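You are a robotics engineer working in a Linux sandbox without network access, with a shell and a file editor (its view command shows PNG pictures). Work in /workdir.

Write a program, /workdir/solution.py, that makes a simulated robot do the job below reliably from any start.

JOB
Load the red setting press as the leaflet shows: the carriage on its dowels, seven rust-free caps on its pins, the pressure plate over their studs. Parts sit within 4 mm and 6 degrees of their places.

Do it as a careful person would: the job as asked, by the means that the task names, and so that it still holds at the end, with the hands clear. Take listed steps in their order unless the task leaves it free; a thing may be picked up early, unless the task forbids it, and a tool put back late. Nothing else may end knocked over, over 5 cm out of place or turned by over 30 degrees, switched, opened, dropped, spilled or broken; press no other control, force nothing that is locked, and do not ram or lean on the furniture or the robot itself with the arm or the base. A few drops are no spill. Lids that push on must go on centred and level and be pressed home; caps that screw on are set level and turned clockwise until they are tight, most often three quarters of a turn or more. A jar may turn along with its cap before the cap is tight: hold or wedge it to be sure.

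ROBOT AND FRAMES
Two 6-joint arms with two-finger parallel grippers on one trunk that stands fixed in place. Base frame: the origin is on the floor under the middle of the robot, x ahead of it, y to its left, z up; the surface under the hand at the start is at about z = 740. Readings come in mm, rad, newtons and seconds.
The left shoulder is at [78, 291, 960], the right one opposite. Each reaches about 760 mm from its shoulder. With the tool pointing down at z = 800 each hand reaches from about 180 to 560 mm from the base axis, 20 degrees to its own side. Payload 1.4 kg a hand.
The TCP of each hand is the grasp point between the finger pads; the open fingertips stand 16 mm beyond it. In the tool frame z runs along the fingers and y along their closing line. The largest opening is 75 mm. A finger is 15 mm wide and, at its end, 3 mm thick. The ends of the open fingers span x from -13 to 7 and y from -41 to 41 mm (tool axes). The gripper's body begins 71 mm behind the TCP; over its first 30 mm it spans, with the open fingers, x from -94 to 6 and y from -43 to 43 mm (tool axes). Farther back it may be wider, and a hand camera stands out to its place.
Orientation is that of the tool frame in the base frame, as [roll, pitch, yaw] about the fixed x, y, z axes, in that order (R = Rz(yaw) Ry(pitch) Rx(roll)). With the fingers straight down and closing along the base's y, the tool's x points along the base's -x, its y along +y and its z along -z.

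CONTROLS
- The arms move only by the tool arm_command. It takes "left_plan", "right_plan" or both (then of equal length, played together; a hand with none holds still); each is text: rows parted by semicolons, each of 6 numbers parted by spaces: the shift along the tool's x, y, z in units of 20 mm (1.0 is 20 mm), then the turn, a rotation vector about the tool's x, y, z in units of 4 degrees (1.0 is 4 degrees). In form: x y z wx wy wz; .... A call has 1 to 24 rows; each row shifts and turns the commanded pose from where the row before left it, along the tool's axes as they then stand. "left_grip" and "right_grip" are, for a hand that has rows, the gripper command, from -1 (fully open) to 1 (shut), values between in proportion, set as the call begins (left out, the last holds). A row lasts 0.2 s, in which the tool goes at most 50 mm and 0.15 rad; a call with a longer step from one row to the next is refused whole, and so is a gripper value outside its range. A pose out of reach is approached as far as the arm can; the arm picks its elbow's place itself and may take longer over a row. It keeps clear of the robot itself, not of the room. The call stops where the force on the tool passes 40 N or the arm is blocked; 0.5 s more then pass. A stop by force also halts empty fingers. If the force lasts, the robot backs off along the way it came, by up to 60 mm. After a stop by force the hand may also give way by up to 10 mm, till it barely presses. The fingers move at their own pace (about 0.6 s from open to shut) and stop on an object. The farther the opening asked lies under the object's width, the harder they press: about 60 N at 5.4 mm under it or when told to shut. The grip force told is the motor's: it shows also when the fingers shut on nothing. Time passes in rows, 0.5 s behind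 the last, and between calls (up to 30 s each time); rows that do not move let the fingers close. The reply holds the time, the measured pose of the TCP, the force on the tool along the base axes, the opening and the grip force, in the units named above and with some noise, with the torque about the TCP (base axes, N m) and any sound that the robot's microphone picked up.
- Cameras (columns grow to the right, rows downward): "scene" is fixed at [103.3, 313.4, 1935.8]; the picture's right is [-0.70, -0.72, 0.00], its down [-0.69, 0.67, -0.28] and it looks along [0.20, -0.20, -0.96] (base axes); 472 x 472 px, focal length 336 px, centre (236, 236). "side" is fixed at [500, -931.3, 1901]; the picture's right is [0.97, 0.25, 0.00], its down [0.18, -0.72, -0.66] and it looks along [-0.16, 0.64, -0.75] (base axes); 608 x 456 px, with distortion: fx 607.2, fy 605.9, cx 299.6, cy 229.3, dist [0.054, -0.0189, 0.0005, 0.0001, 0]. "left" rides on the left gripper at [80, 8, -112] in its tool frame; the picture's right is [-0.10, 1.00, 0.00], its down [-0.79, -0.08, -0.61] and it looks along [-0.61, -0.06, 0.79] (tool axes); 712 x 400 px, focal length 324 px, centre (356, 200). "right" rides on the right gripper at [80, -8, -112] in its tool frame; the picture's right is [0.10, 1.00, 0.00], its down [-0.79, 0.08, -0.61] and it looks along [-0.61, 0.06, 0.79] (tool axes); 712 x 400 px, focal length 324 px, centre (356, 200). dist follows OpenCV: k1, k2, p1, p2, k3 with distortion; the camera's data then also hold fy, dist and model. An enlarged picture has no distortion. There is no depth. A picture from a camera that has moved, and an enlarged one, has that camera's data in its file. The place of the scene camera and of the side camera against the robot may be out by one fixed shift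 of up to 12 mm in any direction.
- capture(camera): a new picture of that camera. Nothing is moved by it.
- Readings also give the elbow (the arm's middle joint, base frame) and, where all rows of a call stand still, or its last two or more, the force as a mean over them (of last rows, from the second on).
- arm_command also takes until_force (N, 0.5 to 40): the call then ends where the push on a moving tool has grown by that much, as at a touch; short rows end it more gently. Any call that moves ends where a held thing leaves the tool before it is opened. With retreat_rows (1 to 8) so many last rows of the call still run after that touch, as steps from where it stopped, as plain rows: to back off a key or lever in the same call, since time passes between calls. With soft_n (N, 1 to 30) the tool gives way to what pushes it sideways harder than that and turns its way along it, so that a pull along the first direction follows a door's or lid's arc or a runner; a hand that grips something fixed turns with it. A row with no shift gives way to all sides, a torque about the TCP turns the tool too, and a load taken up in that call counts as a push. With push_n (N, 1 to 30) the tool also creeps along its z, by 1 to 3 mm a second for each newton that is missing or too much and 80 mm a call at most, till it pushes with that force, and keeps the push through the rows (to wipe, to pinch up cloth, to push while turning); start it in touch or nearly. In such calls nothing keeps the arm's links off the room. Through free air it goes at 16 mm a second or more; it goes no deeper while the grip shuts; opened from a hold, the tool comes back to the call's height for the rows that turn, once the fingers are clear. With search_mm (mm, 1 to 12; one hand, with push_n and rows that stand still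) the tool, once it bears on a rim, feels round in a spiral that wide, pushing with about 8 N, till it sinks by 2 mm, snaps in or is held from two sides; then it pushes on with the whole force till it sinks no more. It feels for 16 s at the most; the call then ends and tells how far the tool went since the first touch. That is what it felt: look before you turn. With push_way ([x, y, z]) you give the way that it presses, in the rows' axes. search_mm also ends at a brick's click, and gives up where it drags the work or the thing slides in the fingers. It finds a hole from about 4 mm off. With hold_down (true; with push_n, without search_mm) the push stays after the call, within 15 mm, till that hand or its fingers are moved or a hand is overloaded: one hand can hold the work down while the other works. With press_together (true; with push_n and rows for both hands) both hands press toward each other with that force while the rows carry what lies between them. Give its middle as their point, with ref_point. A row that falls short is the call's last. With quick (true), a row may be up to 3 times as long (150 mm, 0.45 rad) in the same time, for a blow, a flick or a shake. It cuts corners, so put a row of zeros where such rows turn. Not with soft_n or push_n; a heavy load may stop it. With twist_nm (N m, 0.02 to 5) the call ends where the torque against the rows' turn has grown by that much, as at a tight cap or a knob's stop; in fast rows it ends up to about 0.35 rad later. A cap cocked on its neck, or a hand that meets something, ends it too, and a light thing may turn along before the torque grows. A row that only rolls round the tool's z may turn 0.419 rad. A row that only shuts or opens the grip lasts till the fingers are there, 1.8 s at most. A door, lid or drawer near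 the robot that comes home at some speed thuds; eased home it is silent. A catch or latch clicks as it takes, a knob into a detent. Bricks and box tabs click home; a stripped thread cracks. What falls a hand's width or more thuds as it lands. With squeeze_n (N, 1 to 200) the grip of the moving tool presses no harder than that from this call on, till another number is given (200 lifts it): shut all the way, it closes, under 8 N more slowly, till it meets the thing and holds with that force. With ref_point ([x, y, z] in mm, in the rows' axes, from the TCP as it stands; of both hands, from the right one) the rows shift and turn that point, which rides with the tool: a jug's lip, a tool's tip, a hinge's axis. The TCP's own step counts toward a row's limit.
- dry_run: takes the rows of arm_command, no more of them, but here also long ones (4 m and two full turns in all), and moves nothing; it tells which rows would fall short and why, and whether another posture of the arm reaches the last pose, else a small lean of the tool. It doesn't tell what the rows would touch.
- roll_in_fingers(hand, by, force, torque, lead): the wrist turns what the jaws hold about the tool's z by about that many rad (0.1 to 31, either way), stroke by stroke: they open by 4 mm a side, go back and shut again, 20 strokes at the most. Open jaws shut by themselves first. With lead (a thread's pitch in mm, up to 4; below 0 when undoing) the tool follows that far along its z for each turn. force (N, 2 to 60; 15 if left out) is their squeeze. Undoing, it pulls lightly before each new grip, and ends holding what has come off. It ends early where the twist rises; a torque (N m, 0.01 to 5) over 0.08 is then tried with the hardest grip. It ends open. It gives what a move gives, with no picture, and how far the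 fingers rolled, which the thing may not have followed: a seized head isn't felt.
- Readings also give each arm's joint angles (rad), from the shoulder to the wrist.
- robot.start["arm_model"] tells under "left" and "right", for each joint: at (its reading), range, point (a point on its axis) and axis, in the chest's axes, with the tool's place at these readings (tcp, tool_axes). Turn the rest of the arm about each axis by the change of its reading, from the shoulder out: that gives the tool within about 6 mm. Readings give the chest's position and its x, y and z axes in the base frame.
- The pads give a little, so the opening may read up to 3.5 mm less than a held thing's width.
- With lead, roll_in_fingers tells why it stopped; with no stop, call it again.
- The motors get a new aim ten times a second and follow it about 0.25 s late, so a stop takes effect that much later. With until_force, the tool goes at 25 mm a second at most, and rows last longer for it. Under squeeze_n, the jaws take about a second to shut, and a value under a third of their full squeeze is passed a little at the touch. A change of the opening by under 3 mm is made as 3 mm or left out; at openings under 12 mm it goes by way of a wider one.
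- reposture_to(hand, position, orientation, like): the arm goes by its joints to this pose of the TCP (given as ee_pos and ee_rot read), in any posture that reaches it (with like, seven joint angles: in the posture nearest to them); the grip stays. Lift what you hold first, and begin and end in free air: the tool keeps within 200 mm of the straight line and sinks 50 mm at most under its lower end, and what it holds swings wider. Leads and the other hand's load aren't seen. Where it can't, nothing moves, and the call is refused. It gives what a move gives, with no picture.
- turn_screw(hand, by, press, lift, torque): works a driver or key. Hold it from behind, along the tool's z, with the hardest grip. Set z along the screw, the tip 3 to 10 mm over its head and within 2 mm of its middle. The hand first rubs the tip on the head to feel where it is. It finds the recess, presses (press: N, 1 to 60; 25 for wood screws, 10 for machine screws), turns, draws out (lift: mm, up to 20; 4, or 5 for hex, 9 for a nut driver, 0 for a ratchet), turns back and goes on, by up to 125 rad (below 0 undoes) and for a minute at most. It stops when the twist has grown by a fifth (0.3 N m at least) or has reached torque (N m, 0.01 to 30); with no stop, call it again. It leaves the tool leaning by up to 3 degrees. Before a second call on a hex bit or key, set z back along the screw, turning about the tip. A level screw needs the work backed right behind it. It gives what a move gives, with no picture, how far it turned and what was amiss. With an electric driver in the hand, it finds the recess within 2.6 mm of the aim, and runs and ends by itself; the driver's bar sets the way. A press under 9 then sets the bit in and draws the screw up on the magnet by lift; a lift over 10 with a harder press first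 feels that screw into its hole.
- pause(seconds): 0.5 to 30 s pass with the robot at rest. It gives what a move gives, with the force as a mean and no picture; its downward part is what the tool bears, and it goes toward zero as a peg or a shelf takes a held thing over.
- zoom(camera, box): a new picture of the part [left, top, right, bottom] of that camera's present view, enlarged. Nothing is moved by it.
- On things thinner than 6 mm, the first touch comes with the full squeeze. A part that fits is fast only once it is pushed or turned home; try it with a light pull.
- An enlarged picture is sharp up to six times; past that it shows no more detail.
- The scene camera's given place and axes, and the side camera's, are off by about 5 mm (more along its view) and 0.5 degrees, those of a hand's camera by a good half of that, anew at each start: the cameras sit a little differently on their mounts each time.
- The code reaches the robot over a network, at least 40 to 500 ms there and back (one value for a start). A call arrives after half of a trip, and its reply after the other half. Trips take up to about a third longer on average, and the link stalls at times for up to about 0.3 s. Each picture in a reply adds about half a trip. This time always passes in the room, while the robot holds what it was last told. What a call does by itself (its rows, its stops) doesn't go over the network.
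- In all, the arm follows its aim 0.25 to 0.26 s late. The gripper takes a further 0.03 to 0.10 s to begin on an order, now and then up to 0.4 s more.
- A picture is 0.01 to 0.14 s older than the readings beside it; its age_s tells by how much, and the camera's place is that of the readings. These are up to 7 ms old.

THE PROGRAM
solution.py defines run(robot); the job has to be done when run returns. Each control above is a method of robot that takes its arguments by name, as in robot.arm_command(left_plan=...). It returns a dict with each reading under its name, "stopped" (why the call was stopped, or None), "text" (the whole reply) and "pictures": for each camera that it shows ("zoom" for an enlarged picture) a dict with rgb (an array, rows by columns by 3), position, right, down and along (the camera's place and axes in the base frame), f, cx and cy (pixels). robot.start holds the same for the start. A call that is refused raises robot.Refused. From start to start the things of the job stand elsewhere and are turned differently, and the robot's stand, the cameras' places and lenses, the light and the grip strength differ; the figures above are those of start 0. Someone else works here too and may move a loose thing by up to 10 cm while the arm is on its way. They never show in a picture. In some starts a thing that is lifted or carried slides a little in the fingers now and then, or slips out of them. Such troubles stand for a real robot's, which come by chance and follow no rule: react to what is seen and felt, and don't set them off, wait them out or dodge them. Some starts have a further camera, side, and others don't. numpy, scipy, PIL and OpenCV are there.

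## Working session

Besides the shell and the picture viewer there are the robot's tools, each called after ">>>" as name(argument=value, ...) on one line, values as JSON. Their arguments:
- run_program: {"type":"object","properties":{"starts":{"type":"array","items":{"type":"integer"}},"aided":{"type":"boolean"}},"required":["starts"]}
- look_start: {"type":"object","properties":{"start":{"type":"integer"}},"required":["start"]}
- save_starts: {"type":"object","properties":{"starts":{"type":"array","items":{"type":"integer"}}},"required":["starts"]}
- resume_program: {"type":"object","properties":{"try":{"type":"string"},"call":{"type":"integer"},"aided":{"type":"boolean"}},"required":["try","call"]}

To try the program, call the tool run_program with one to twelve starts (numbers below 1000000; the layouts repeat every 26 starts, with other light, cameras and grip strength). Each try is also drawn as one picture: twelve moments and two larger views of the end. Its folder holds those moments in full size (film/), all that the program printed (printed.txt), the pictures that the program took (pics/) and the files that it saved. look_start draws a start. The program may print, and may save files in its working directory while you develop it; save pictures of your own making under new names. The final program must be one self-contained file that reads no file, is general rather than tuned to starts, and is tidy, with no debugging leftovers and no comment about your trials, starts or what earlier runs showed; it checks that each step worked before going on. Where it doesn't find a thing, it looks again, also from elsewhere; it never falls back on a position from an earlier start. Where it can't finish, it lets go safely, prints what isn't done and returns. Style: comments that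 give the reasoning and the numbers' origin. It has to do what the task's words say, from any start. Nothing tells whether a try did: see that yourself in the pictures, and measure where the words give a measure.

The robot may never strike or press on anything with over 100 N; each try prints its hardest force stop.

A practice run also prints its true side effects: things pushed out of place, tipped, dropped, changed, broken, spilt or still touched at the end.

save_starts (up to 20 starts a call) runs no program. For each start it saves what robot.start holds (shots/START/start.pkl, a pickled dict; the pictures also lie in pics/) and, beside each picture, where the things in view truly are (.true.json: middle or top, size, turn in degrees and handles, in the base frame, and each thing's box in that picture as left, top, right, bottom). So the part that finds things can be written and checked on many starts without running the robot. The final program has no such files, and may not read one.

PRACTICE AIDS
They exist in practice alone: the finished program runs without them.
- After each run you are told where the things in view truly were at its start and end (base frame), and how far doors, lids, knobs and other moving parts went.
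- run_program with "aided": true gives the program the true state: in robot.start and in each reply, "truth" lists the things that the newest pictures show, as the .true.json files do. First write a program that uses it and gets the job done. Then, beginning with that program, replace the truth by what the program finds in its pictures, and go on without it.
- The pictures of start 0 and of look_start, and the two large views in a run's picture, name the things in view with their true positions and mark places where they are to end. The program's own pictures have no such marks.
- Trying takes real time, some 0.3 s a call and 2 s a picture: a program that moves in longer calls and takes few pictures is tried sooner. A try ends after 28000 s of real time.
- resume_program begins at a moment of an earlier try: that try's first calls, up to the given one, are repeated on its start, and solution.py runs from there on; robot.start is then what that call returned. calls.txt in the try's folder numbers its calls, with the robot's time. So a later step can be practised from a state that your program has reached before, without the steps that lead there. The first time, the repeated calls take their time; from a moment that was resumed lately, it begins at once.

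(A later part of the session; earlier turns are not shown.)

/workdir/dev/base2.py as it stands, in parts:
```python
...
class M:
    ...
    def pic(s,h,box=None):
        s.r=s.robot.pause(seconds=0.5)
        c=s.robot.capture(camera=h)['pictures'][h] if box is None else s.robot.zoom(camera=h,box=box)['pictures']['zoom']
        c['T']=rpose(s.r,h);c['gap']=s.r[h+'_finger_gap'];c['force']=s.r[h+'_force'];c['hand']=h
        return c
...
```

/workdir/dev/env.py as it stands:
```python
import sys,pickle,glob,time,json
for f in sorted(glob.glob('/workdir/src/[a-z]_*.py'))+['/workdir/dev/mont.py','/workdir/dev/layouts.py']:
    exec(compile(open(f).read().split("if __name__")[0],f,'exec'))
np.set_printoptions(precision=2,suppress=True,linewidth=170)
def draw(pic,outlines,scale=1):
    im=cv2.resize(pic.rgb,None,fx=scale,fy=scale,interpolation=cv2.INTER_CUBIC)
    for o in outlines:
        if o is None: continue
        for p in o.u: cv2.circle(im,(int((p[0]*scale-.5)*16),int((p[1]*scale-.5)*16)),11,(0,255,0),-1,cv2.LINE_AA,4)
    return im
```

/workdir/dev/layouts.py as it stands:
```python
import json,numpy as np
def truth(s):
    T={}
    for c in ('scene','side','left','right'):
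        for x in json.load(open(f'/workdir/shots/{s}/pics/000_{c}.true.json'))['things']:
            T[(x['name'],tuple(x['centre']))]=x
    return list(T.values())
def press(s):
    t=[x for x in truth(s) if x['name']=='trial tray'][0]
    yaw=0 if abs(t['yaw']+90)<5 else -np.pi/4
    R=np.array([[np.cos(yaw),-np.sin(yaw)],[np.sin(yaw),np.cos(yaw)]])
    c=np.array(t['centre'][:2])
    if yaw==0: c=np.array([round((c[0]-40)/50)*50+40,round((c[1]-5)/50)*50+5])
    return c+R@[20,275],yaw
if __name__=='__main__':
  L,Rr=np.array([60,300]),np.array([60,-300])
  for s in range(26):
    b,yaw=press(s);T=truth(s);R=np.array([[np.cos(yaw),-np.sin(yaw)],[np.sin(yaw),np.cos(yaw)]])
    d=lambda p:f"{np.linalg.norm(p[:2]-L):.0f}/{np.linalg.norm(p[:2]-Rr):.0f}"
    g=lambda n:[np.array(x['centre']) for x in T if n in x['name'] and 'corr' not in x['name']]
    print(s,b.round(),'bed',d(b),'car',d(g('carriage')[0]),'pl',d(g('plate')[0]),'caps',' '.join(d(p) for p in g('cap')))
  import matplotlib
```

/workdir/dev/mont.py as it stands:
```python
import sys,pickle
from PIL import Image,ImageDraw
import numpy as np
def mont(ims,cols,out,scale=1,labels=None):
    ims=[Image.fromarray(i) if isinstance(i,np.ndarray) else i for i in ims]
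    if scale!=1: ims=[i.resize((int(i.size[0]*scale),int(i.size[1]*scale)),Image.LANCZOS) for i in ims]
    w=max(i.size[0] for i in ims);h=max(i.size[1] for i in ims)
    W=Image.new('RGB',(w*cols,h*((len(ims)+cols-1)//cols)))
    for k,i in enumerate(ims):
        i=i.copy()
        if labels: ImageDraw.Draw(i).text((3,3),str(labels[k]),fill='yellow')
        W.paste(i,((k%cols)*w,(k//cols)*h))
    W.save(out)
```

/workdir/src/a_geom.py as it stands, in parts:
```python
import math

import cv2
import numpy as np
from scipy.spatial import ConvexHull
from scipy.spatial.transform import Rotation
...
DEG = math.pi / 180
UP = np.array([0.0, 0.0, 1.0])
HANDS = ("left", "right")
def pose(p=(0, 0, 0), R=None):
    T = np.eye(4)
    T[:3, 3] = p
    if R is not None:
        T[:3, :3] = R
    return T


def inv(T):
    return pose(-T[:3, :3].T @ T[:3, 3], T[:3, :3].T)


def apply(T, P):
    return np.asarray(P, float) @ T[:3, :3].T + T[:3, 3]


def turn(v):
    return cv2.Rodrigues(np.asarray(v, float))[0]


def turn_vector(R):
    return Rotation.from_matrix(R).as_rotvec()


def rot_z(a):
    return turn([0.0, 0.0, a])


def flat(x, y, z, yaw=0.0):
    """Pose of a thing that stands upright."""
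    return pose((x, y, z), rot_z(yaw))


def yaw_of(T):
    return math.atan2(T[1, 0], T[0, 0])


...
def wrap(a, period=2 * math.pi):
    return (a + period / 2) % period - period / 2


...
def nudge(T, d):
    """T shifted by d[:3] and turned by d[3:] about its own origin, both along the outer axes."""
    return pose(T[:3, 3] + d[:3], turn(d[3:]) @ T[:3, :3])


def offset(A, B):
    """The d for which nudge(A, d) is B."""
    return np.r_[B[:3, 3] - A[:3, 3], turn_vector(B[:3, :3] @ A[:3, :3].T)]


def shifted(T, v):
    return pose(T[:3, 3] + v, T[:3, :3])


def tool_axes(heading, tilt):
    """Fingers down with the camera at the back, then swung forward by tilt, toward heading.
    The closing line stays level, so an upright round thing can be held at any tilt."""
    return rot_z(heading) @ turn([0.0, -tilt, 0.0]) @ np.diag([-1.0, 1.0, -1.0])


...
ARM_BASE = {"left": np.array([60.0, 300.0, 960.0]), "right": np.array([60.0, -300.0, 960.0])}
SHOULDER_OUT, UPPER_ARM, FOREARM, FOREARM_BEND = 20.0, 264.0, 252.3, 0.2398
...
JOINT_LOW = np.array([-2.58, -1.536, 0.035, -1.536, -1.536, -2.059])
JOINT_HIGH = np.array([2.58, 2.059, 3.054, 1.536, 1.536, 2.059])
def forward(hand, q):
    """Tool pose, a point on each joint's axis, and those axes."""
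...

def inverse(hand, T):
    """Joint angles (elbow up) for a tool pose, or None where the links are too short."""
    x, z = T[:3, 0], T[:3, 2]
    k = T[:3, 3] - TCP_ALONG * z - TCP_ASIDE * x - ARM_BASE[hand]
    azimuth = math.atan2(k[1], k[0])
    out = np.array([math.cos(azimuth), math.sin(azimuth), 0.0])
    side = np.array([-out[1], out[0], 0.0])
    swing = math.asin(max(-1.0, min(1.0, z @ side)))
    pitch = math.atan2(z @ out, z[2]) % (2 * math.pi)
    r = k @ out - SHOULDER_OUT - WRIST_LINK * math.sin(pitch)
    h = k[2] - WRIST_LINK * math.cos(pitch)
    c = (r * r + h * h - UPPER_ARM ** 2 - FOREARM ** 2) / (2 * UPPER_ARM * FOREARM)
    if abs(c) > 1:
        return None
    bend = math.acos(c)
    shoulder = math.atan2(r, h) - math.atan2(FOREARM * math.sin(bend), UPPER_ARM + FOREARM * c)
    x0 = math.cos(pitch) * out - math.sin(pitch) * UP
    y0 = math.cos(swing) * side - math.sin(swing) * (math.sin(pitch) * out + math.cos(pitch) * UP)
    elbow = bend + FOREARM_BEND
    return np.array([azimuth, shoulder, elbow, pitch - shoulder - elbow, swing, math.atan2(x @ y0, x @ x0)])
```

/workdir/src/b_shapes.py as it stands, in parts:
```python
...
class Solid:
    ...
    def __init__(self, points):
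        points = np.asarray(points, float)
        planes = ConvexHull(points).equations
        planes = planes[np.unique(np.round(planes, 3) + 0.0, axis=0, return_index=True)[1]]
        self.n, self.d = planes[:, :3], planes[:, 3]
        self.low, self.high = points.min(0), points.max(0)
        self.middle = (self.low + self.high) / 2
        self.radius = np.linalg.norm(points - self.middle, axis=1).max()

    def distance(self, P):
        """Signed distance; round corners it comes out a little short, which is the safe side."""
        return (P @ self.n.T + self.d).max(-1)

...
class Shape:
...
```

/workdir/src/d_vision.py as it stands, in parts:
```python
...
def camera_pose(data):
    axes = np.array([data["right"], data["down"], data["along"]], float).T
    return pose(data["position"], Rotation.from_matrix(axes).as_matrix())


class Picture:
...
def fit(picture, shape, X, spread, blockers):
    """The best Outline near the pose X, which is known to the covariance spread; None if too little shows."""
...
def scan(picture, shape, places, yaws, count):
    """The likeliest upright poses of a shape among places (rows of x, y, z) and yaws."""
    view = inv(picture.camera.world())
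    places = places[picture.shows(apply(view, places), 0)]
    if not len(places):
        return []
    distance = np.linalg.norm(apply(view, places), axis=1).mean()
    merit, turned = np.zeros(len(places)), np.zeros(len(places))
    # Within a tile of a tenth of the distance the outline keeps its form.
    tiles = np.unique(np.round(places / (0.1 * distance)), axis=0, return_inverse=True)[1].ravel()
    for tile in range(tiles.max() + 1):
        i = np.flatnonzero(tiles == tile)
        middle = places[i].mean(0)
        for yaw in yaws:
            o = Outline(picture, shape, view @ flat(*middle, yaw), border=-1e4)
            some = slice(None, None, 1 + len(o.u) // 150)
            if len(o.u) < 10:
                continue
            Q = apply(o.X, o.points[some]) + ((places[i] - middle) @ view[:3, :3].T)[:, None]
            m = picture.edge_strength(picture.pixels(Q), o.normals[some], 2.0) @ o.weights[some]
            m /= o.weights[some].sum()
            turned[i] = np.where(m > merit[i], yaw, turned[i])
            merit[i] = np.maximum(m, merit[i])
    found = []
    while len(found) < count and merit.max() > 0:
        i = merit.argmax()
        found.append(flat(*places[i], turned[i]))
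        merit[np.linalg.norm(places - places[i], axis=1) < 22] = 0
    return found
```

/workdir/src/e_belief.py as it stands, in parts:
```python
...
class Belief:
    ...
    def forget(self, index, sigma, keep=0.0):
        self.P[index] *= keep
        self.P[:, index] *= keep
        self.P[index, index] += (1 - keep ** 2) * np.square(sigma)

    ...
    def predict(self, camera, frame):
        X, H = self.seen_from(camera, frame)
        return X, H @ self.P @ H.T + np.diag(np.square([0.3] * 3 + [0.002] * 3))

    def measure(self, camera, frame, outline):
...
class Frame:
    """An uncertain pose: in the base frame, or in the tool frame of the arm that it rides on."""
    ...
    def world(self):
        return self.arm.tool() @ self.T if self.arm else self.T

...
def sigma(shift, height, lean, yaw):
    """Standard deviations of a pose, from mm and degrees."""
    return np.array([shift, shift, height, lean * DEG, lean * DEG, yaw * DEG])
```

```bash
cd /workdir && cat > src/f_arm.py <<'E'


# ======================================================================================
# An arm.  Its readings are out by a few degrees in each joint; the belief holds that error as a
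# lasting part and a small part (play, sag) that is forgotten as the arm moves.
# ======================================================================================
JOINT_ERROR = np.array([1.3, 1.3, 1.3, 3.0, 3.0, 3.5]) * DEG
PLAY = np.r_[np.array([0.15, 0.2, 0.2, 0.3, 0.3, 0.3]) * DEG, 0.6, 0.6, 0.6]
OPEN = 75.0


class Trouble(Exception):
    """A step did not go as planned; the job looks again and tries anew."""


class Arm:
    def __init__(self, robot, hand, belief):
        self.robot, self.hand, self.belief = robot, hand, belief
        self.error, self.q, self.load, self.opening = np.zeros(15), None, None, OPEN
        belief.add(self, np.r_[JOINT_ERROR, PLAY])
        self.note(robot.start)
        self.mount = inv(self.read()) @ camera_pose(robot.start["pictures"][hand])
        self.camera = Frame(belief, self.mount, sigma(3, 3, 0.3, 0.3), self)
        self.fingers = Frame(belief, np.eye(4), sigma(0.2, 0.2, 0.1, 0.1), self)

    def note(self, reply):
        self.gap, self.force = reply[self.hand + "_finger_gap"], np.array(reply[self.hand + "_force"])
        self.reads(pose(reply[self.hand + "_ee_pos"],
                        Rotation.from_euler("xyz", reply[self.hand + "_ee_rot"]).as_matrix()))

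    def reads(self, T):
        q = inverse(self.hand, T, stretch=True)
        if self.q is not None:
            self.loosen(math.exp(-np.linalg.norm(q - self.q) / 0.7))
        self.q = q

    def loosen(self, keep):
        self.belief.forget(self.index[6:], PLAY, keep)
        self.error[6:] *= keep

    def shift(self, d):
        self.error = self.error + d

    def read(self):
        return forward(self.hand, self.q)[0]

    def joints(self):
        return self.q + self.error[:6] + self.error[6:12]

    def tool(self):
        """Where the tool truly is, as far as is known."""
        return shifted(forward(self.hand, self.joints())[0], self.error[12:])

    def twists(self):
        _, points, axes = forward(self.hand, self.joints())
        J = np.zeros((6, len(self.belief.P)))
        J[:, self.index] = np.hstack([np.hstack([np.cross(points, axes), axes]).T] * 2 + [np.eye(6, 3)])
        return J

    def readings_for(self, T):
        """The joint readings at which the tool truly is at T."""
        return inverse(self.hand, shifted(T, -self.error[12:]), stretch=True) - self.error[:6] - self.error[6:12]

    def command(self, rows, **options):
        plan = "; ".join(" ".join(f"{v:.4f}" for v in row) for row in rows)
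        reply = self.robot.arm_command(**{self.hand + "_plan": plan}, **options)
        self.note(reply)
        return reply["stopped"]

    def follow(self, path, pace=30.0, **options):
        """Goes through the true poses of path at pace mm a row; returns why it was stopped, if it was."""
        goals = [forward(self.hand, self.readings_for(T))[0] for T in path]
        while goals:
            # Each call starts from the reading, so that errors do not add up.
            at, rows = self.read(), []
            while goals and len(rows) < 22:
                d = offset(at, goals[0])
                n = math.ceil(max(np.linalg.norm(d[:3]) / pace, np.linalg.norm(d[3:]) / 0.13, 0.5))
                step = nudge(at, d / n)
                X, at = inv(at) @ step, step
                rows.append(np.r_[X[:3, 3] / 20, turn_vector(X[:3, :3]) / (4 * DEG)])
                if n == 1:
                    goals.pop(0)
            stopped = self.command(rows + [np.zeros(6)] * (0 if goals else 2), **options)
            if stopped:
                return stopped
        return None

    def go(self, T, pace=15.0, within=0.7, **options):
        """Goes straight to T and makes up for what the soft joints fall short."""
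        for _ in range(4):
            stopped = self.follow([T], pace, **options)
            d = offset(self.tool(), T)
            if stopped or (np.linalg.norm(d[:3]) < within and np.linalg.norm(d[3:]) < within * 0.6 * DEG):
                break
        return stopped

    def open(self, gap, **options):
        self.opening = gap
        self.command([np.zeros(6)] * 5, **{self.hand + "_grip": 1 - gap / (OPEN / 2)}, **options)

    def picture(self):
        data = self.robot.capture(camera=self.hand)["pictures"][self.hand]
        self.reads(camera_pose(data) @ inv(self.mount))
        return Picture(data, self.camera)


def hand_balls(gap):
    """The gripper as balls (x, y, z, radius) in the tool frame; points where it has to get into gaps."""
    balls = []
    for z in (16, 11, 5, -2, -11, -20, -30, -41, -52, -64):
        x0, t = (np.interp(-z, -FINGER[:, 0], FINGER[:, i]) for i in (1, 2))
        xs = np.linspace(x0, 6, 2 + int((6 - x0) / (7 if z > -25 else 16)))
        balls += [(x, k * (gap / 2 + y), z, 0) for x in xs for y in (0, t) for k in (-1, 1)]
    balls += [(x, y, -77, 14) for x in np.linspace(-82, -6, 5) for y in (-31, -10, 10, 31)]            # body
    balls += [(x, y, z, 1) for x in np.linspace(-94, 6, 6) for y in (-43, 43) for z in (-64, -90)]
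    balls += [(-44, 0, z, 32) for z in (-105, -125, -145)]                                             # housing
    return np.array(balls + [(87, 0, -118, 25), (50, 0, -118, 14), (20, 0, -118, 14)])                 # camera


def link_balls(hand, q):
    """Forearm, wrist and their motors as balls in the base frame, about 5 mm fatter than they are."""
    _, (_, _, elbow, wrist, knuckle, _), axes = forward(hand, q)
    centres = [elbow + s * (wrist - elbow) for s in np.linspace(0, 1, 7)]
    centres += [(wrist + knuckle) / 2, knuckle, knuckle + 22 * axes[4], knuckle + 44 * axes[4]]
    return np.c_[centres, [55] + [48] * 6 + [46, 39, 39, 39]]


def thing_balls(shape):
    points = np.vstack([solid.points for solid in shape.solids] + [shape.points[::4]])
    return np.c_[points, np.zeros(len(points))]
E
cat > src/g_plan.py <<'E'


# ======================================================================================
# Planning: how much room a pose has, free ways between poses, and holds.
# ======================================================================================
AMPLE = 30.0        # more clearance than this makes no difference
LOOSE_TOP = TRAY_FLOOR + CAP_TOP


class Room:
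    """Obstacles, given as (shape, pose)."""

    def __init__(self, obstacles):
        self.groups = []
        for shape, T in obstacles:
            boxes = [apply(T, solid.points) for solid in shape.solids]
            self.groups.append((inv(T), shape.solids, np.min([b.min(0) for b in boxes], 0),
                                np.max([b.max(0) for b in boxes], 0)))

    def clearance(self, balls):
        """The least distance from the obstacles for each set of balls (sets x balls x 4)."""
        P, r = balls[..., :3].reshape(-1, 3), balls[..., 3].ravel()
        least = np.full(len(P), AMPLE)
        close = lambda Q, reach, low, high: np.flatnonzero(
            (np.abs(Q - (low + high) / 2) < (high - low) / 2 + reach[:, None] + AMPLE).all(1))
        for back, solids, low, high in self.groups:
            i = close(P, r, low, high)
            local, reach = apply(back, P[i]), r[i]
            for solid in solids if len(i) else ():
                j = close(local, reach, solid.low, solid.high)
                least[i[j]] = np.minimum(least[i[j]], solid.distance(local[j]) - reach[j])
        return least.reshape(balls.shape[:2]).min(1)


def placed(poses, balls):
    poses = np.asarray(poses)
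    P = balls[:, :3] @ poses[:, :3, :3].transpose(0, 2, 1) + poses[:, None, :3, 3]
    return np.concatenate([P, np.broadcast_to(balls[:, 3:], (*P.shape[:2], 1))], 2)


def slack(arm, T):
    """How far (rad) the joints are from their stops, and from a straight or a tightly folded elbow."""
    q = arm.readings_for(T)
    return min((q - JOINT_LOW).min(), (JOINT_HIGH - q).min(), q[2] - FOREARM_BEND - 0.2, 2.65 - q[2])


def clearance(arm, room, poses, balls):
    """For each tool pose, the room that the arm has with these balls on its tool."""
    links = np.array([link_balls(arm.hand, inverse(arm.hand, T, stretch=True)) for T in poses])
    return room.clearance(np.concatenate([placed(poses, balls), links], 1))


def polar(arm, T):
    v = T[:3, 3] - ARM_BASE[arm.hand]
    azimuth = math.atan2(v[1], v[0])
    return np.array([azimuth, math.hypot(v[0], v[1]), T[2, 3]]), rot_z(-azimuth) @ T[:3, :3]


def from_polar(arm, c, R):
    x, y, _ = ARM_BASE[arm.hand]
    return pose((x + c[1] * math.cos(c[0]), y + c[1] * math.sin(c[0]), c[2]), rot_z(c[0]) @ R)


def sweep(arm, A, B):
    """Poses from A to B, 25 mm or 0.1 rad apart, on an arc about the arm's base."""
    (a, Ra), (b, Rb) = polar(arm, A), polar(arm, B)
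    swing, spin = abs(b[0] - a[0]), turn_vector(Rb @ Ra.T)
    length = math.hypot(swing * max(a[1], b[1]), *(b - a)[1:])
    n = math.ceil(max(length / 25, (np.linalg.norm(spin) + swing) / 0.1, 0.5))
    return [from_polar(arm, a + s * (b - a), turn(s * spin) @ Ra) for s in np.arange(1, n + 1) / n]


def find_way(arm, room, balls, A, B, margin=14.0):
    """Poses from A to B that keep the margin (less near an end that has less itself), or None.
    Random waypoints are joined by the shortest way, whose legs are tested only as they are needed."""
    ends = np.array([A[:3, 3], B[:3, 3]])
    tight = clearance(arm, room, [A, B], balls) - 1.5
    stiff = min(0.03, slack(arm, A) - 0.02, slack(arm, B) - 0.02)

    def free(poses):
        away = np.linalg.norm(np.array(poses)[:, None, :3, 3] - ends, axis=2)
        return (clearance(arm, room, poses, balls) >= np.minimum(margin, (tight + 0.1 * away).min(1))) & \
            np.array([slack(arm, T) >= stiff for T in poses])

    if free(sweep(arm, A, B)).all():
        return sweep(arm, A, B)
    (a, Ra), (b, Rb) = polar(arm, A), polar(arm, B)
    random, nodes = np.random.default_rng(len(arm.belief.P)), []
    for _ in range(400):
        s = random.choice([0, 1, random.random()])
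        c = a + s * (b - a) + random.random() * random.uniform((-0.4, -260, -40), (0.4, 100, 220))
        R = Ra if random.random() > s else Rb
        straight = -wrap(math.atan2(-R[0, 1], R[1, 1]))
        R = rot_z(straight * random.random() + random.normal(0, 0.15)) @ R
        if not arm.load and random.random() < 0.4:
            R = R @ turn([0, random.uniform(-0.6, 0.6), 0])
        nodes.append(from_polar(arm, c, R))
    nodes = [A, B] + [T for T, good in zip(nodes, free(nodes)) if good][:120]
    marks = np.array([np.r_[T[:3, 3], 90 * T[:3, :3].ravel()] for T in nodes])
    cost, tested = np.linalg.norm(marks[:, None] - marks, axis=2) + 40, {}
    for _ in range(400):
        previous = dijkstra(cost, indices=1, return_predecessors=True)[1]
        if previous[0] < 0:
            break
        i, way = 0, []
        while i != 1:
            j = previous[i]
            if (i, j) not in tested:
                tested[i, j] = sweep(arm, nodes[i], nodes[j])
                if not free(tested[i, j]).all():
                    cost[i, j] = cost[j, i] = 0       # no leg
                    break
            way, i = way + tested[i, j], j
        else:
            return way
    return None


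# A cap is held by its stud, the carriage by its centre pin, the plate by its knob.  For each: the width
# there, the opening to come in with, and the heights over its underside that the fingertips may reach to.
GRIPS = {"cap": (2 * STUD_RADIUS, 34.0, [CAP_SHOULDER + 1.5]), "carriage": (27.4, 39.0, [17.0, 25.0]),
         "plate": (30.0, 50.0, [15.0, 24.0])}
PINCH = np.array([-1.0, 0.0, 10.0])       # a line through this point crosses the fingertip fully at any tilt
TILTS, HEADINGS = np.arange(0, 66, 5) * DEG, np.arange(36) * 10 * DEG


def hold_pose(floor, tilt, heading):
    """The tool's pose in the frame of the thing that it holds."""
    R = tool_axes(heading, tilt)
    lowest = min((R @ (np.array([x, 0, FINGER[0, 0]]) - PINCH))[2] for x in (6, FINGER[0, 1]))
    return pose((floor - lowest) * UP - R @ PINCH, R)


def crowding(room):
    """A cost for having only so many mm of room: 1 at 8 mm, 8 at 2 mm, too much under 1.5 mm."""
    return np.where(room < 1.5, np.inf, np.exp((8 - np.maximum(room, 0)) / 2.9))


class Holds:
    """All the holds of one kind of thing, as an array by height, tilt and heading."""

    def __init__(self, kind):
        self.width, self.opening, floors = GRIPS[kind]
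        self.size = (len(floors), len(TILTS), len(HEADINGS))
        self.poses = np.array([hold_pose(f, t, h) for f in floors for t in TILTS for h in HEADINGS])
        self.balls = hand_balls(self.opening)
        # The thing itself counts only where it is not to be gripped: the carriage's outer pins.
        pins = Shape(1)
        pins.solids = [s for s in SHAPES[kind].solids if np.linalg.norm(s.middle[:2]) > 30]
        own = crowding(Room([(pins, np.eye(4))] if pins.solids else []).clearance(placed(self.poses, self.balls)))
        # The deepest grip is the firmest, and a moderate tilt shows the camera the most.
        self.cost = (own.reshape(self.size) + 1.5 * np.arange(len(floors))[:, None, None]
                     + ((TILTS[:, None] - 20 * DEG) / (25 * DEG)) ** 2)

    def at(self, arm, room, T, lift):
        """What each hold costs where the thing stands at T and is to go straight up or down by lift."""
        cost, poses = np.full(len(self.poses), np.inf), T @ self.poses
        if np.linalg.norm(T[:2, 3] - ARM_BASE[arm.hand][:2]) > 760:
            return cost.reshape(self.size)
        ease = np.array([slack(arm, P) for P in poses])
        i = np.flatnonzero(ease > 0.02)
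        ease[i] = np.minimum(ease[i], [slack(arm, shifted(P, lift * UP)) for P in poses[i]])
        least = np.full(len(poses), AMPLE)
        for rise in np.linspace(0, lift, 3):
            i = np.flatnonzero((ease > 0.02) & (least >= 1.5))
            if len(i):
                least[i] = np.minimum(least[i], clearance(arm, room, [shifted(P, rise * UP) for P in poses[i]],
                                                          self.balls))
        i = np.flatnonzero(ease > 0.02)
        cost[i] = crowding(least[i]) + 4 * np.exp(-ease[i] / 0.15)
        return cost.reshape(self.size)


HOLDS = {kind: Holds(kind) for kind in GRIPS}
SYMMETRY = {"cap": 36, "plate": 6, "carriage": 1}       # how many of the 36 headings' turns leave it the same


def any_turn(cost, kind):
    """The costs of holds at a place where the thing may be set down in any of its equal turns."""
    n = SYMMETRY[kind]
    return np.min([np.roll(cost, k * 36 // n, 2) for k in range(n)], 0)
E
python3 - <<'E'
s=open('/workdir/src/a_geom.py').read()
s=s.replace('''def inverse(hand, T):
    """Joint angles (elbow up) for a tool pose, or None where the links are too short."""''','''def inverse(hand, T):
    """Joint angles (elbow up) for a tool pose; where the links are too short, the elbow comes out straight."""''')
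s=s.replace('''    if abs(c) > 1:
        return None
    bend = math.acos(c)
''','''    c = max(-1.0, min(1.0, c))
    bend = math.acos(c)
''')
s=s.replace("from scipy.spatial import ConvexHull","from scipy.sparse.csgraph import dijkstra\nfrom scipy.spatial import ConvexHull")
open('/workdir/src/a_geom.py','w').write(s)
for f in ('f_arm','g_plan'):
    s=open(f'/workdir/src/{f}.py').read().replace(', stretch=True','')
    open(f'/workdir/src/{f}.py','w').write(s)
s=open('/workdir/src/b_shapes.py').read()
s=s.replace("        points = np.asarray(points, float)\n        planes","        self.points = points = np.asarray(points, float)\n        planes")
open('/workdir/src/b_shapes.py','w').write(s)
E
cat > dev/t_ekf.py <<'E'
exec(open('/workdir/dev/env.py').read())
S=int(sys.argv[1])
g=pickle.load(open(f'runs/008_start{S}/geo.pkl','rb'))
class R: start=pickle.load(open(f'shots/{S}/start.pkl','rb'))
B=Belief(); arms={h:Arm(R,h,B) for h in HANDS}
cams={c:Frame(B,camera_pose(R.start['pictures'][c]),sigma(9,12,.6,.6)) for c in('scene','side')}
t=[x for x in g['truth'] if x['name']=='trial tray'][0]
P=Frame(B,flat(t['centre'][0]+30,t['centre'][1]+275,TABLE),sigma(20,.01,.01,3))
ims=[];labs=[]
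for k,d in g.items():
    if k in('scene_press','side_press'): cam=cams[k.split('_')[0]]; bl=[];arm=None
    elif k[:4] in('left','righ'):
        arm=arms[d['hand']];arm.reads(camera_pose(d)@inv(arm.mount));cam=arm.camera
    else: continue
    t0=time.time();pic=Picture(d,cam);s=''
    if arm:
        gs=gripper_shape(d['gap'])
        if k[-1] in '01' and len(k)<7:
            o=fit(pic,gs,*B.predict(cam,arm.fingers),[]);B.measure(cam,arm.fingers,o);s=f'fingers {o.score:.2f} {offset(arm.mount,cam.T)[:3]}'
        bl=[(gs,inv(cam.T),2.5)]
    X,Sp=B.predict(cam,P);o=fit(pic,SHAPES['press'],X,Sp,bl)
    dd=offset(X,o.X)
    print(k,f'faint {pic.faint:.1f} sc {o.score:.2f} n {o.weights.sum():.0f} sur {o.surprise:.1f}',dd[:3],dd[3:]/DEG,f'{time.time()-t0:.2f}s',s)
    if o.score>.45: B.measure(cam,P,o)
    if k in('scene_press','left0','left5','right0'): ims.append(draw(pic,[o]));labs.append(k)
for a in arms.values(): print(a.error[:6]/DEG)
print(P.T[:3,3],yaw_of(P.T)/DEG,np.sqrt(np.diag(B.P))[P.index])
mont(ims,2,'/tmp/a.png',1,labs)
E
python3 dev/t_ekf.py 3; python3 dev/t_ekf.py 13 | cut -c1-110
```

```text
scene_press faint 3.7 sc 0.85 n 1153 sur 2.4 [-1.26 11.12 14.96] [-0.01  0.06 -0.4 ] 0.36s 
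side_press faint 3.4 sc 0.91 n 837 sur 3.2 [-5.63  4.82 15.81] [-0.24  0.41  0.17] 0.25s 
left0 faint 3.9 sc 0.82 n 631 sur 2.1 [-11.37  -1.64  -3.15] [-0.96 -0.28 -2.12] 0.27s fingers 0.87 [-1.22 -1.39 -1.05]
left1 faint 3.7 sc 0.88 n 735 sur 1.4 [-1.95 -2.01 -1.33] [ 0.19 -0.31  0.02] 0.16s fingers 0.91 [-1.32 -1.43 -0.96]
left2 faint 3.7 sc 0.84 n 588 sur 1.0 [-0.13  1.54  0.67] [-0.21 -0.21 -0.03] 0.10s 
left3 faint 4.0 sc 0.82 n 661 sur 0.9 [-0.88  1.94  0.5 ] [-0.19 -0.12 -0.21] 0.11s 
left4 faint 3.9 sc 0.83 n 542 sur 2.2 [0.63 1.31 2.4 ] [-0.12  0.14 -0.24] 0.11s 
left5 faint 3.8 sc 0.88 n 591 sur 0.9 [0.35 1.82 0.81] [-0.14 -0.1  -0.  ] 0.11s 
left6 faint 3.9 sc 0.85 n 622 sur 1.7 [0.2  0.41 1.2 ] [0.06 0.25 0.  ] 0.12s 
left7 faint 3.9 sc 0.85 n 574 sur 0.6 [-0.33  0.04  0.55] [ 0.03  0.01 -0.05] 0.09s 
left8 faint 3.9 sc 0.83 n 629 sur 0.3 [ 1.13 -0.87 -0.38] [0.13 0.15 0.06] 0.10s 
left9 faint 4.0 sc 0.87 n 690 sur 1.8 [1.25 0.32 2.39] [-0.2   0.08  0.  ] 0.11s 
left10 faint 3.8 sc 0.88 n 570 sur 2.5 [0.01 1.97 0.95] [ 0.   -0.09 -0.14] 0.12s fingers 0.84 [-1.08 -1.92 -1.31]
left11 faint 3.8 sc 0.88 n 650 sur 1.2 [-0.19  0.55 -0.43] [0.02 0.02 0.11] 0.12s fingers 0.86 [-1.04 -2.03 -1.38]
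left12 faint 3.9 sc 0.86 n 659 sur 1.3 [ 0.51 -0.08  1.44] [ 0.02  0.13 -0.11] 0.11s 
left13 faint 4.0 sc 0.88 n 709 sur 1.3 [-0.15  0.68  0.7 ] [-0.03 -0.17  0.11] 0.12s 
right0 faint 4.3 sc 0.80 n 551 sur 6.1 [14.45  4.39  1.09] [-0.12 -0.05  3.59] 0.23s fingers 0.87 [ 3.62 -2.65 -1.83]
right1 faint 4.2 sc 0.86 n 669 sur 1.8 [-0.21 -0.42  0.  ] [0.13 0.23 0.16] 0.13s fingers 0.90 [ 3.54 -2.34 -2.1 ]
right2 faint 4.3 sc 0.85 n 629 sur 1.1 [0.72 1.71 0.7 ] [-0.17 -0.1  -0.02] 0.12s 
right3 faint 4.3 sc 0.84 n 639 sur 1.2 [-0.79  0.33  1.49] [-0.1  -0.3   0.15] 0.11s 
right4 faint 4.3 sc 0.83 n 640 sur 11.7 [2.82 0.12 1.39] [-0.68  0.77  0.23] 0.11s 
right5 faint 4.3 sc 0.84 n 680 sur 2.4 [-2.07  0.56  1.06] [ 0.11 -0.45  0.06] 0.12s 
right6 faint 4.4 sc 0.85 n 706 sur 3.7 [ 0.34 -0.63 -0.7 ] [ 0.11 -0.25 -0.2 ] 0.13s 
right7 faint 4.4 sc 0.83 n 700 sur 0.2 [-0.9  -1.07 -0.03] [ 0.09 -0.05 -0.11] 0.13s 
right8 faint 4.4 sc 0.88 n 711 sur 0.3 [0.96 1.04 0.66] [-0.12  0.02  0.07] 0.13s 
right9 faint 4.4 sc 0.84 n 737 sur 3.1 [-1.57 -0.4  -0.07] [ 0.05  0.18 -0.06] 0.12s 
right10 faint 4.3 sc 0.76 n 542 sur 0.2 [0.48 0.38 0.05] [-0.06  0.04  0.12] 0.10s 
right11 faint 4.3 sc 0.86 n 622 sur 2.9 [-0.86  1.38  1.42] [-0.09  0.04  0.16] 0.11s 
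right12 faint 4.3 sc 0.82 n 720 sur 1.1 [0.09 0.09 0.62] [ 0.13 -0.03  0.12] 0.12s 
right13 faint 4.4 sc 0.84 n 612 sur 0.5 [-0.21  1.31 -0.39] [-0.15 -0.03  0.02] 0.10s 
[-0.28 -0.03  0.06  1.77 -0.13  1.58]
[ 0.32  0.08  0.08  2.24 -1.24 -1.23]
[447.7   28.51 740.  ] -0.2614588251963196 [0.96 1.33 0.01 0.   0.   0.  ]
scene_press faint 4.7 sc 0.87 n 1132 sur 4.1 [ 9.73 10.34 18.56] [ 0.13  0.38 -0.6 ] 0.31s 
side_press faint 3.9 sc 0.88 n 722 sur 2.6 [-9.99  5.82 15.85] [-0.21  0.14  0.03] 0.18s 
left0 faint 4.0 sc 0.80 n 627 sur 2.0 [ 1.54 -2.31  2.34] [-1.91 -1.7   3.51] 0.27s fingers 0.87 [-0.87  3.11 
left1 faint 4.1 sc 0.84 n 553 sur 2.0 [-2.95  1.31  1.33] [ 0.07 -0.18 -0.14] 0.15s fingers 0.88 [-0.91  3.06 
left2 faint 4.0 sc 0.85 n 623 sur 2.7 [1.93 0.4  0.37] [0.05 0.43 0.12] 0.13s 
left3 faint 4.1 sc 0.87 n 579 sur 0.5 [-0.84  0.31  0.19] [ 0.01 -0.07  0.01] 0.12s 
left4 faint 4.1 sc 0.88 n 658 sur 0.8 [1.11 0.2  1.38] [-0.17 -0.04  0.13] 0.13s 
left5 faint 4.0 sc 0.89 n 619 sur 2.8 [0.07 2.66 0.7 ] [-0.01 -0.18 -0.07] 0.13s 
left6 faint 4.1 sc 0.89 n 657 sur 1.2 [0.61 1.11 0.28] [ 0.04  0.02 -0.03] 0.13s 
left7 faint 4.1 sc 0.87 n 656 sur 0.6 [-0.37  0.23  1.13] [-0.06  0.08 -0.11] 0.14s 
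left8 faint 4.1 sc 0.88 n 713 sur 1.1 [-0.09  0.06 -0.79] [-0.02 -0.3   0.17] 0.14s 
left9 faint 4.0 sc 0.84 n 520 sur 1.0 [-0.1   0.37  0.46] [-0.02  0.27 -0.09] 0.12s 
left10 faint 4.0 sc 0.83 n 643 sur 2.0 [-1.3  -0.51 -0.16] [ 0.18  0.06 -0.09] 0.13s fingers 0.91 [-0.36  2.68
left11 faint 4.0 sc 0.86 n 609 sur 0.8 [0.05 1.07 0.15] [-0.16 -0.14  0.04] 0.13s fingers 0.90 [-0.38  2.59  0
left12 faint 3.9 sc 0.86 n 597 sur 2.3 [2.42 0.04 0.93] [-0.02  0.13  0.02] 0.12s 
left13 faint 4.0 sc 0.87 n 652 sur 0.6 [ 0.94 -1.09 -0.81] [0.2  0.07 0.09] 0.12s 
right0 faint 3.6 sc 0.84 n 650 sur 12.7 [10.29 16.87  5.8 ] [-3.87  1.31 -3.95] 0.29s fingers 0.87 [ 0.66 -1.7
right1 faint 3.5 sc 0.84 n 689 sur 0.8 [ 1.31 -0.5   0.64] [-0.    0.13  0.23] 0.14s fingers 0.90 [ 0.52 -1.73
right2 faint 3.7 sc 0.83 n 701 sur 7.2 [-2.85 -2.5  -0.73] [0.36 0.12 0.14] 0.13s 
right3 faint 3.5 sc 0.88 n 700 sur 2.0 [-1.53  3.24  1.93] [-0.37 -0.17 -0.21] 0.14s 
right4 faint 3.7 sc 0.85 n 694 sur 1.6 [-0.33 -2.38 -1.19] [ 0.52  0.03 -0.05] 0.13s 
right5 faint 3.5 sc 0.78 n 553 sur 6.5 [-5.26 -0.52  1.8 ] [ 0.06 -0.37 -0.23] 0.11s 
right6 faint 3.5 sc 0.85 n 636 sur 2.5 [1.06 1.35 1.44] [-0.32  0.36  0.12] 0.12s 
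right7 faint 3.5 sc 0.84 n 589 sur 0.5 [-1.2  -0.37 -0.82] [ 0.06  0.07 -0.18] 0.12s 
right8 faint 3.6 sc 0.88 n 677 sur 4.3 [-0.3  -1.36  0.39] [-0.15  0.26  0.17] 0.13s 
right9 faint 3.6 sc 0.85 n 637 sur 1.8 [-0.93  2.91  0.86] [-0.35 -0.18  0.15] 0.13s 
right10 faint 3.7 sc 0.82 n 681 sur 4.2 [-1.55 -2.39 -0.59] [ 0.27  0.16 -0.03] 0.13s 
right11 faint 3.4 sc 0.86 n 620 sur 1.1 [-0.55  1.04  0.38] [-0.16 -0.2  -0.11] 0.12s 
right12 faint 3.6 sc 0.86 n 683 sur 2.0 [0.02 1.53 1.28] [-0.19  0.1   0.22] 0.13s 
right13 faint 3.4 sc 0.86 n 572 sur 3.5 [ 0.91 -2.39 -1.29] [ 0.19 -0.02 -0.23] 0.12s 
[ 0.02 -1.15  1.79 -0.91 -2.34 -2.58]
[-2.51  0.39  0.04  3.21  2.27  2.85]
[451.97 -25.29 740.  ] -0.8776391973036367 [1.22 1.63 0.01 0.   0.   0.  ]
```

```bash
cd /workdir && python3 - <<'E'
exec(open('dev/env.py').read())
from collections import Counter
print(Counter(tuple(sorted(Counter(x['name'] for x in truth(s)).items())) for s in range(26)))
E
cat > src/h_world.py <<'E'


# ======================================================================================
# The world: what is known of the things, and how it is brought up to date from pictures.
# ======================================================================================
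STOCK = {"tray": 1, "carriage": 1, "plate": 1, "cap": 8}
FOOT = {"tray": 68.0, "carriage": 68.0, "plate": 68.0, "cap": CAP_RADIUS}      # least half width
MATCH = 0.55        # right fits have 0.7 to 0.9 of their outline on edges, wrong ones under 0.45


class Thing(Frame):
    def __init__(self, belief, kind, T, spread):
        super().__init__(belief, T, spread)
        self.kind, self.shape, self.seat, self.tints = kind, SHAPES[kind], None, []

    def point(self):
        """Its middle."""
        solids = self.shape.solids
        return apply(self.world(), UP * max(solid.high[2] for solid in solids) / 2)


class World:
    def __init__(self, robot):
        self.robot, self.belief, self.things, self.press = robot, Belief(), [], None
        self.arms = [Arm(robot, hand, self.belief) for hand in HANDS]
        self.cameras = {name: Frame(self.belief, camera_pose(data), sigma(9, 12, 0.6, 0.6))
                        for name, data in robot.start["pictures"].items() if name not in HANDS}

    def zoom(self, name, point, span):
        """An enlarged picture of a fixed camera, about span mm high, round a point."""
        data, camera = self.robot.start["pictures"][name], self.cameras[name]
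        Q, size = apply(inv(camera.world()), point), np.array(data["rgb"].shape[1::-1])
        half = size / 2 * np.clip(span * data["f"] / Q[2] / size[1], 0.1, 1)
        middle = np.clip((data["cx"], data["cy"]) + data["f"] * Q[:2] / Q[2], half, size - half)
        box = [int(v) for v in np.r_[middle - half, middle + half]]
        return Picture(self.robot.zoom(camera=name, box=box)["pictures"]["zoom"], camera)

    def blockers(self, C, but=None):
        """All that may hide something from a camera at the pose C."""
        view = inv(C)
        found = [(t.shape, view @ t.world(), 1.0) for t in self.things if t is not but]
        return found + [(gripper_shape(round(arm.gap)), view @ arm.tool(), 2.5) for arm in self.arms]

    def find_press(self):
        """The press is the largest red thing whose edges fit."""
        camera = self.cameras["scene"]
        whole = Picture(self.robot.capture(camera="scene")["pictures"]["scene"], camera)
        r, g, b = whole.image.transpose(2, 0, 1)
        red = cv2.morphologyEx(((r > 1.7 * g + 10) & (r > 1.7 * b + 10) & (g < 1.4 * b + 8)).astype(np.uint8),
                               cv2.MORPH_CLOSE, np.ones((5, 5)))
        _, _, stats, middles = cv2.connectedComponentsWithStats(red)
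        for i in 1 + np.argsort(-stats[1:, cv2.CC_STAT_AREA])[:3]:
            C = camera.world()
            ray = C[:3, :3] @ np.r_[(middles[i] - whole.centre) / whole.f, 1]
            point = C[:3, 3] + ray * (TABLE + 170 - C[2, 3]) / ray[2]
            picture, view = self.zoom("scene", point, 800), inv(C)
            steps = np.arange(-70, 71, 5.0)
            around = np.array([(point[0] + x, point[1] + y, TABLE) for x in steps for y in steps])
            fits = []
            for yaw in np.arange(-90, 91, 5) * DEG:       # it opens toward the robot
                # The red's middle lies about 130 mm behind the press's origin.
                fits += scan(picture, SHAPES["press"], around - rot_z(yaw) @ (130, 0, 0), [yaw], 1)
            spread = np.diag(sigma(10, 15, 1, 2.5) ** 2)
            spread = np.kron(np.eye(2), view[:3, :3]) @ spread @ np.kron(np.eye(2), C[:3, :3])
            fits = [fit(picture, SHAPES["press"], view @ T, spread, []) for _, T in sorted(fits, key=lambda f: -f[0])[:4]]
            best = max((f for f in fits if f), key=lambda f: f.score, default=None)
            if best and best.score > MATCH:
                T = C @ best.X
                self.press = Thing(self.belief, "press", flat(T[0, 3], T[1, 3], TABLE, yaw_of(T)), sigma(30, 0, 0, 5))
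                self.things.append(self.press)
                self.belief.measure(camera, self.press, best)
                return True
        return False

    def free_places(self, kind, step):
        """Points on the table (or the tray's floor) where no known thing leaves this kind no room."""
        grid = np.stack(np.meshgrid(np.arange(-228, 400, step), np.arange(-548, 652, step), [0.0]), -1)
        places = apply(self.press.world(), grid.reshape(-1, 3))
        for thing in self.things:
            if thing.arm:
                continue
            local = apply(inv(thing.world()), places)
            if thing.kind == "tray" and kind == "cap":
                places[(np.abs(local[:, :2]) < TRAY_HALF).all(1), 2] = TABLE + TRAY_FLOOR
                continue
            base = thing.shape.solids[3 if thing.kind == "press" else 0]
            local[:, 2] = base.middle[2]
            places = places[base.distance(local) > FOOT[kind] - 8]
        return places

    def tiles(self, name, places, span=430.0):
        """Enlarged pictures of a fixed camera that together show all these places."""
        view = inv(self.cameras[name].world())
        Q = apply(view, places)
        u, step = Q[:, :2] / Q[:, 2:], 0.68 * span / np.median(Q[:, 2])
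        count = np.ceil(np.ptp(u, axis=0) / step + 1e-6)
        cell = np.minimum((u - u.min(0)) / (np.ptp(u, axis=0) + 1e-6) * count, count - 1).astype(int)
        for c in np.unique(cell, axis=0):
            mine = (cell == c).all(1)
            middle = np.r_[(u[mine].min(0) + u[mine].max(0)) / 2, 1] * Q[mine, 2].mean()
            yield self.zoom(name, apply(inv(view), middle) + 25 * UP, span), places[mine]
E
python3 - <<'E'
s=open('/workdir/src/d_vision.py').read()
s=s.replace("found.append(flat(*places[i], turned[i]))","found.append((merit[i], flat(*places[i], turned[i])))")
s=s.replace('"""The likeliest upright poses of a shape among places (rows of x, y, z) and yaws."""','"""Merits and poses of the likeliest ways for a shape to stand on places (rows of x, y, z) at these yaws."""')
open('/workdir/src/d_vision.py','w').write(s)
s=open('/workdir/src/c_things.py').read()
s=s.replace("def gripper_shape(gap):","@functools.cache\ndef gripper_shape(gap):")
open('/workdir/src/c_things.py','w').write(s)
s=open('/workdir/src/a_geom.py').read()
s=s.replace("import math\n","import functools\nimport math\n",1)
open('/workdir/src/a_geom.py','w').write(s)
E
cat > dev/build.sh <<'E'
#!/bin/bash
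# usage: build.sh [extra dev files]
cd /workdir; cat src/[a-z]_*.py "$@" > solution.py; python3 -c "import ast;ast.parse(open('solution.py').read())" && wc -l solution.py
E
chmod +x dev/build.sh
cat > dev/x_survey.py <<'E'

import pickle,time
def park(arm):
    c,R=polar(arm,arm.tool()); k=1 if arm.hand=='left' else -1
    A=from_polar(arm,(c[0],240,1000),tool_axes(0,10*DEG)); B=from_polar(arm,(k*110*DEG,240,1000),tool_axes(0,10*DEG))
    print(arm.follow(sweep(arm,arm.tool(),A)+sweep(arm,A,B),pace=40),end=' ')
def run(robot):
    log=[]; z=robot.zoom; cp=robot.capture
    class R:
        start=robot.start; Refused=robot.Refused
        arm_command=staticmethod(robot.arm_command)
        def zoom(s,**k): r=z(**k); log.append((k['camera'],r['pictures']['zoom'])); return r
        def capture(s,**k): r=cp(**k); log.append((k['camera'],r['pictures'][k['camera']])); return r
    w=World(R()); t=time.time()
    for a in w.arms: park(a)
    ok=w.find_press(); print(ok,ok and (w.press.T[:2,3].round(),round(yaw_of(w.press.T)/DEG,1)),round(time.time()-t),list(w.cameras))
    if ok:
        for n in w.cameras:
            if n!='scene': w.zoom(n,w.press.point(),600)
            for p in w.tiles(n,w.free_places('cap',10)): pass
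    pickle.dump(dict(log=log,start=robot.start),open('survey.pkl','wb'))
E
dev/build.sh dev/x_survey.py
```

```text
Counter({(('blue datum cap', 1), ('bright trial cap', 3), ('corroded trial cap', 1), ('laundry crate', 1), ('olive trial cap', 3), ('pressure plate', 1), ('setting carriage', 1), ('trial tray', 1)): 16, (('blue datum cap', 1), ('bright trial cap', 3), ('corroded trial cap', 1), ('olive trial cap', 3), ('pressure plate', 1), ('setting carriage', 1), ('trial tray', 1)): 8, (('blue datum cap', 1), ('bright trial cap', 3), ('calculator', 1), ('corroded trial cap', 1), ('olive trial cap', 3), ('pressure plate', 1), ('setting carriage', 1), ('trial tray', 1)): 1, (('blue datum cap', 1), ('bright trial cap', 3), ('corroded trial cap', 1), ('laundry crate', 1), ('olive trial cap', 3), ('pressure plate', 1), ('setting carriage', 1), ('trial tray', 1), ('two-way radio', 1)): 1})
1068 solution.py
```

>>> run_program(starts=[104,105,106], aided=true)

```text
start 104: the program ran to its end; ended at 18 s after 37 calls; force stops 0; side effects: none; picture: runs/010_start104/film.png
truly, at the start (base frame, mm): setting carriage middle [296.0, 318.0, 769.0], turned -109.0 degrees; blue datum cap middle [350.0, -358.0, 779.0], turned -175.0 degrees; olive trial cap middle [370.0, -148.0, 779.0], turned 73.0 degrees; bright trial cap middle [221.0, -303.0, 779.0], turned 175.0 degrees; olive trial cap middle [271.0, -67.0, 779.0], turned 29.0 degrees; bright trial cap middle [578.0, -237.0, 779.0], turned 65.0 degrees; olive trial cap middle [262.0, -403.0, 779.0], turned -65.0 degrees; bright trial cap middle [247.0, -148.0, 779.0], turned -43.0 degrees; pressure plate middle [501.0, 421.0, 758.0], turned 63.0 degrees; corroded trial cap middle [359.0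, -213.0, 785.0], turned -90.0 degrees; trial tray middle [390.0, -245.0, 755.0], turned -90.0 degrees; laundry crate middle [400.0, -695.0, 775.0], turned -90.0 degrees
truly, at the end (base frame, mm): setting carriage middle [296.0, 318.0, 769.0], turned -109.0 degrees; blue datum cap middle [350.0, -358.0, 779.0], turned -175.0 degrees; olive trial cap middle [370.0, -148.0, 779.0], turned 73.0 degrees; bright trial cap middle [221.0, -303.0, 779.0], turned 175.0 degrees; olive trial cap middle [271.0, -67.0, 779.0], turned 29.0 degrees; bright trial cap middle [578.0, -237.0, 779.0], turned 65.0 degrees; olive trial cap middle [262.0, -403.0, 779.0], turned -65.0 degrees; bright trial cap middle [247.0, -148.0, 779.0], turned -43.0 degrees; pressure plate middle [501.0, 421.0, 758.0], turned 63.0 degrees
None None True (array([402.,  30.]), -0.2) 5 ['scene', 'side']

start 105: the program ran to its end; ended at 17 s after 35 calls; force stops 0; side effects: none; picture: runs/010_start105/film.png
truly, at the start (base frame, mm): setting carriage middle [405.0, 390.0, 769.0], turned 173.0 degrees; blue datum cap middle [556.0, -56.0, 779.0], turned -82.0 degrees; olive trial cap middle [329.0, 139.0, 779.0], turned 137.0 degrees; bright trial cap middle [335.0, -176.0, 779.0], turned -123.0 degrees; olive trial cap middle [443.0, -56.0, 779.0], turned 88.0 degrees; bright trial cap middle [499.0, -302.0, 779.0], turned -165.0 degrees; olive trial cap middle [662.0, -90.0, 779.0], turned -110.0 degrees; bright trial cap middle [323.0, 4.0, 779.0], turned 57.0 degrees; pressure plate middle [588.0, 446.0, 758.0], turned -77.0 degrees; laundry crate middle [500.0, -595.0, 775.0], turned -90.0 degrees; corroded trial cap middle [459.0, -114.0, 785.0], turned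 -90.0 degrees; trial tray middle [490.0, -146.0, 755.0], turned -90.0 degrees
truly, at the end (base frame, mm): setting carriage middle [405.0, 390.0, 769.0], turned 173.0 degrees; blue datum cap middle [556.0, -56.0, 779.0], turned -82.0 degrees; olive trial cap middle [329.0, 139.0, 779.0], turned 137.0 degrees; bright trial cap middle [335.0, -176.0, 779.0], turned -123.0 degrees; olive trial cap middle [443.0, -56.0, 779.0], turned 88.0 degrees; bright trial cap middle [499.0, -302.0, 779.0], turned -165.0 degrees; olive trial cap middle [662.0, -90.0, 779.0], turned -110.0 degrees; bright trial cap middle [323.0, 4.0, 779.0], turned 57.0 degrees; pressure plate middle [588.0, 446.0, 758.0], turned -77.0 degrees
None None True (array([512., 127.]), 0.2) 5 ['scene', 'side']

start 106: the program ran to its end; ended at 32 s after 37 calls; force stops 0; side effects: none; picture: runs/010_start106/film.png
truly, at the start (base frame, mm): setting carriage middle [304.0, 259.0, 769.0], turned -157.0 degrees; blue datum cap middle [501.0, -191.0, 779.0], turned -64.0 degrees; olive trial cap middle [261.0, -117.0, 779.0], turned -140.0 degrees; bright trial cap middle [605.0, -293.0, 779.0], turned -49.0 degrees; olive trial cap middle [216.0, -215.0, 779.0], turned -179.0 degrees; bright trial cap middle [253.0, -454.0, 779.0], turned 112.0 degrees; olive trial cap middle [457.0, -416.0, 779.0], turned 162.0 degrees; bright trial cap middle [348.0, -192.0, 779.0], turned -25.0 degrees; pressure plate middle [540.0, 307.0, 758.0], turned 125.0 degrees; corroded trial cap middle [359.0, -263.0, 785.0], turned -90.0 degrees; trial tray middle [390.0, -295.0, 755.0], turned -90.0 degrees
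truly, at the end (base frame, mm): setting carriage middle [304.0, 259.0, 769.0], turned -157.0 degrees; olive trial cap middle [261.0, -117.0, 779.0], turned -140.0 degrees; bright trial cap middle [605.0, -293.0, 779.0], turned -49.0 degrees; olive trial cap middle [216.0, -215.0, 779.0], turned -179.0 degrees; bright trial cap middle [253.0, -454.0, 779.0], turned 112.0 degrees; olive trial cap middle [457.0, -416.0, 779.0], turned 162.0 degrees; bright trial cap middle [348.0, -192.0, 779.0], turned -25.0 degrees; pressure plate middle [540.0, 307.0, 758.0], turned 125.0 degrees
None None True (array([399., -24.]), -0.2) 6 ['scene', 'side']
```

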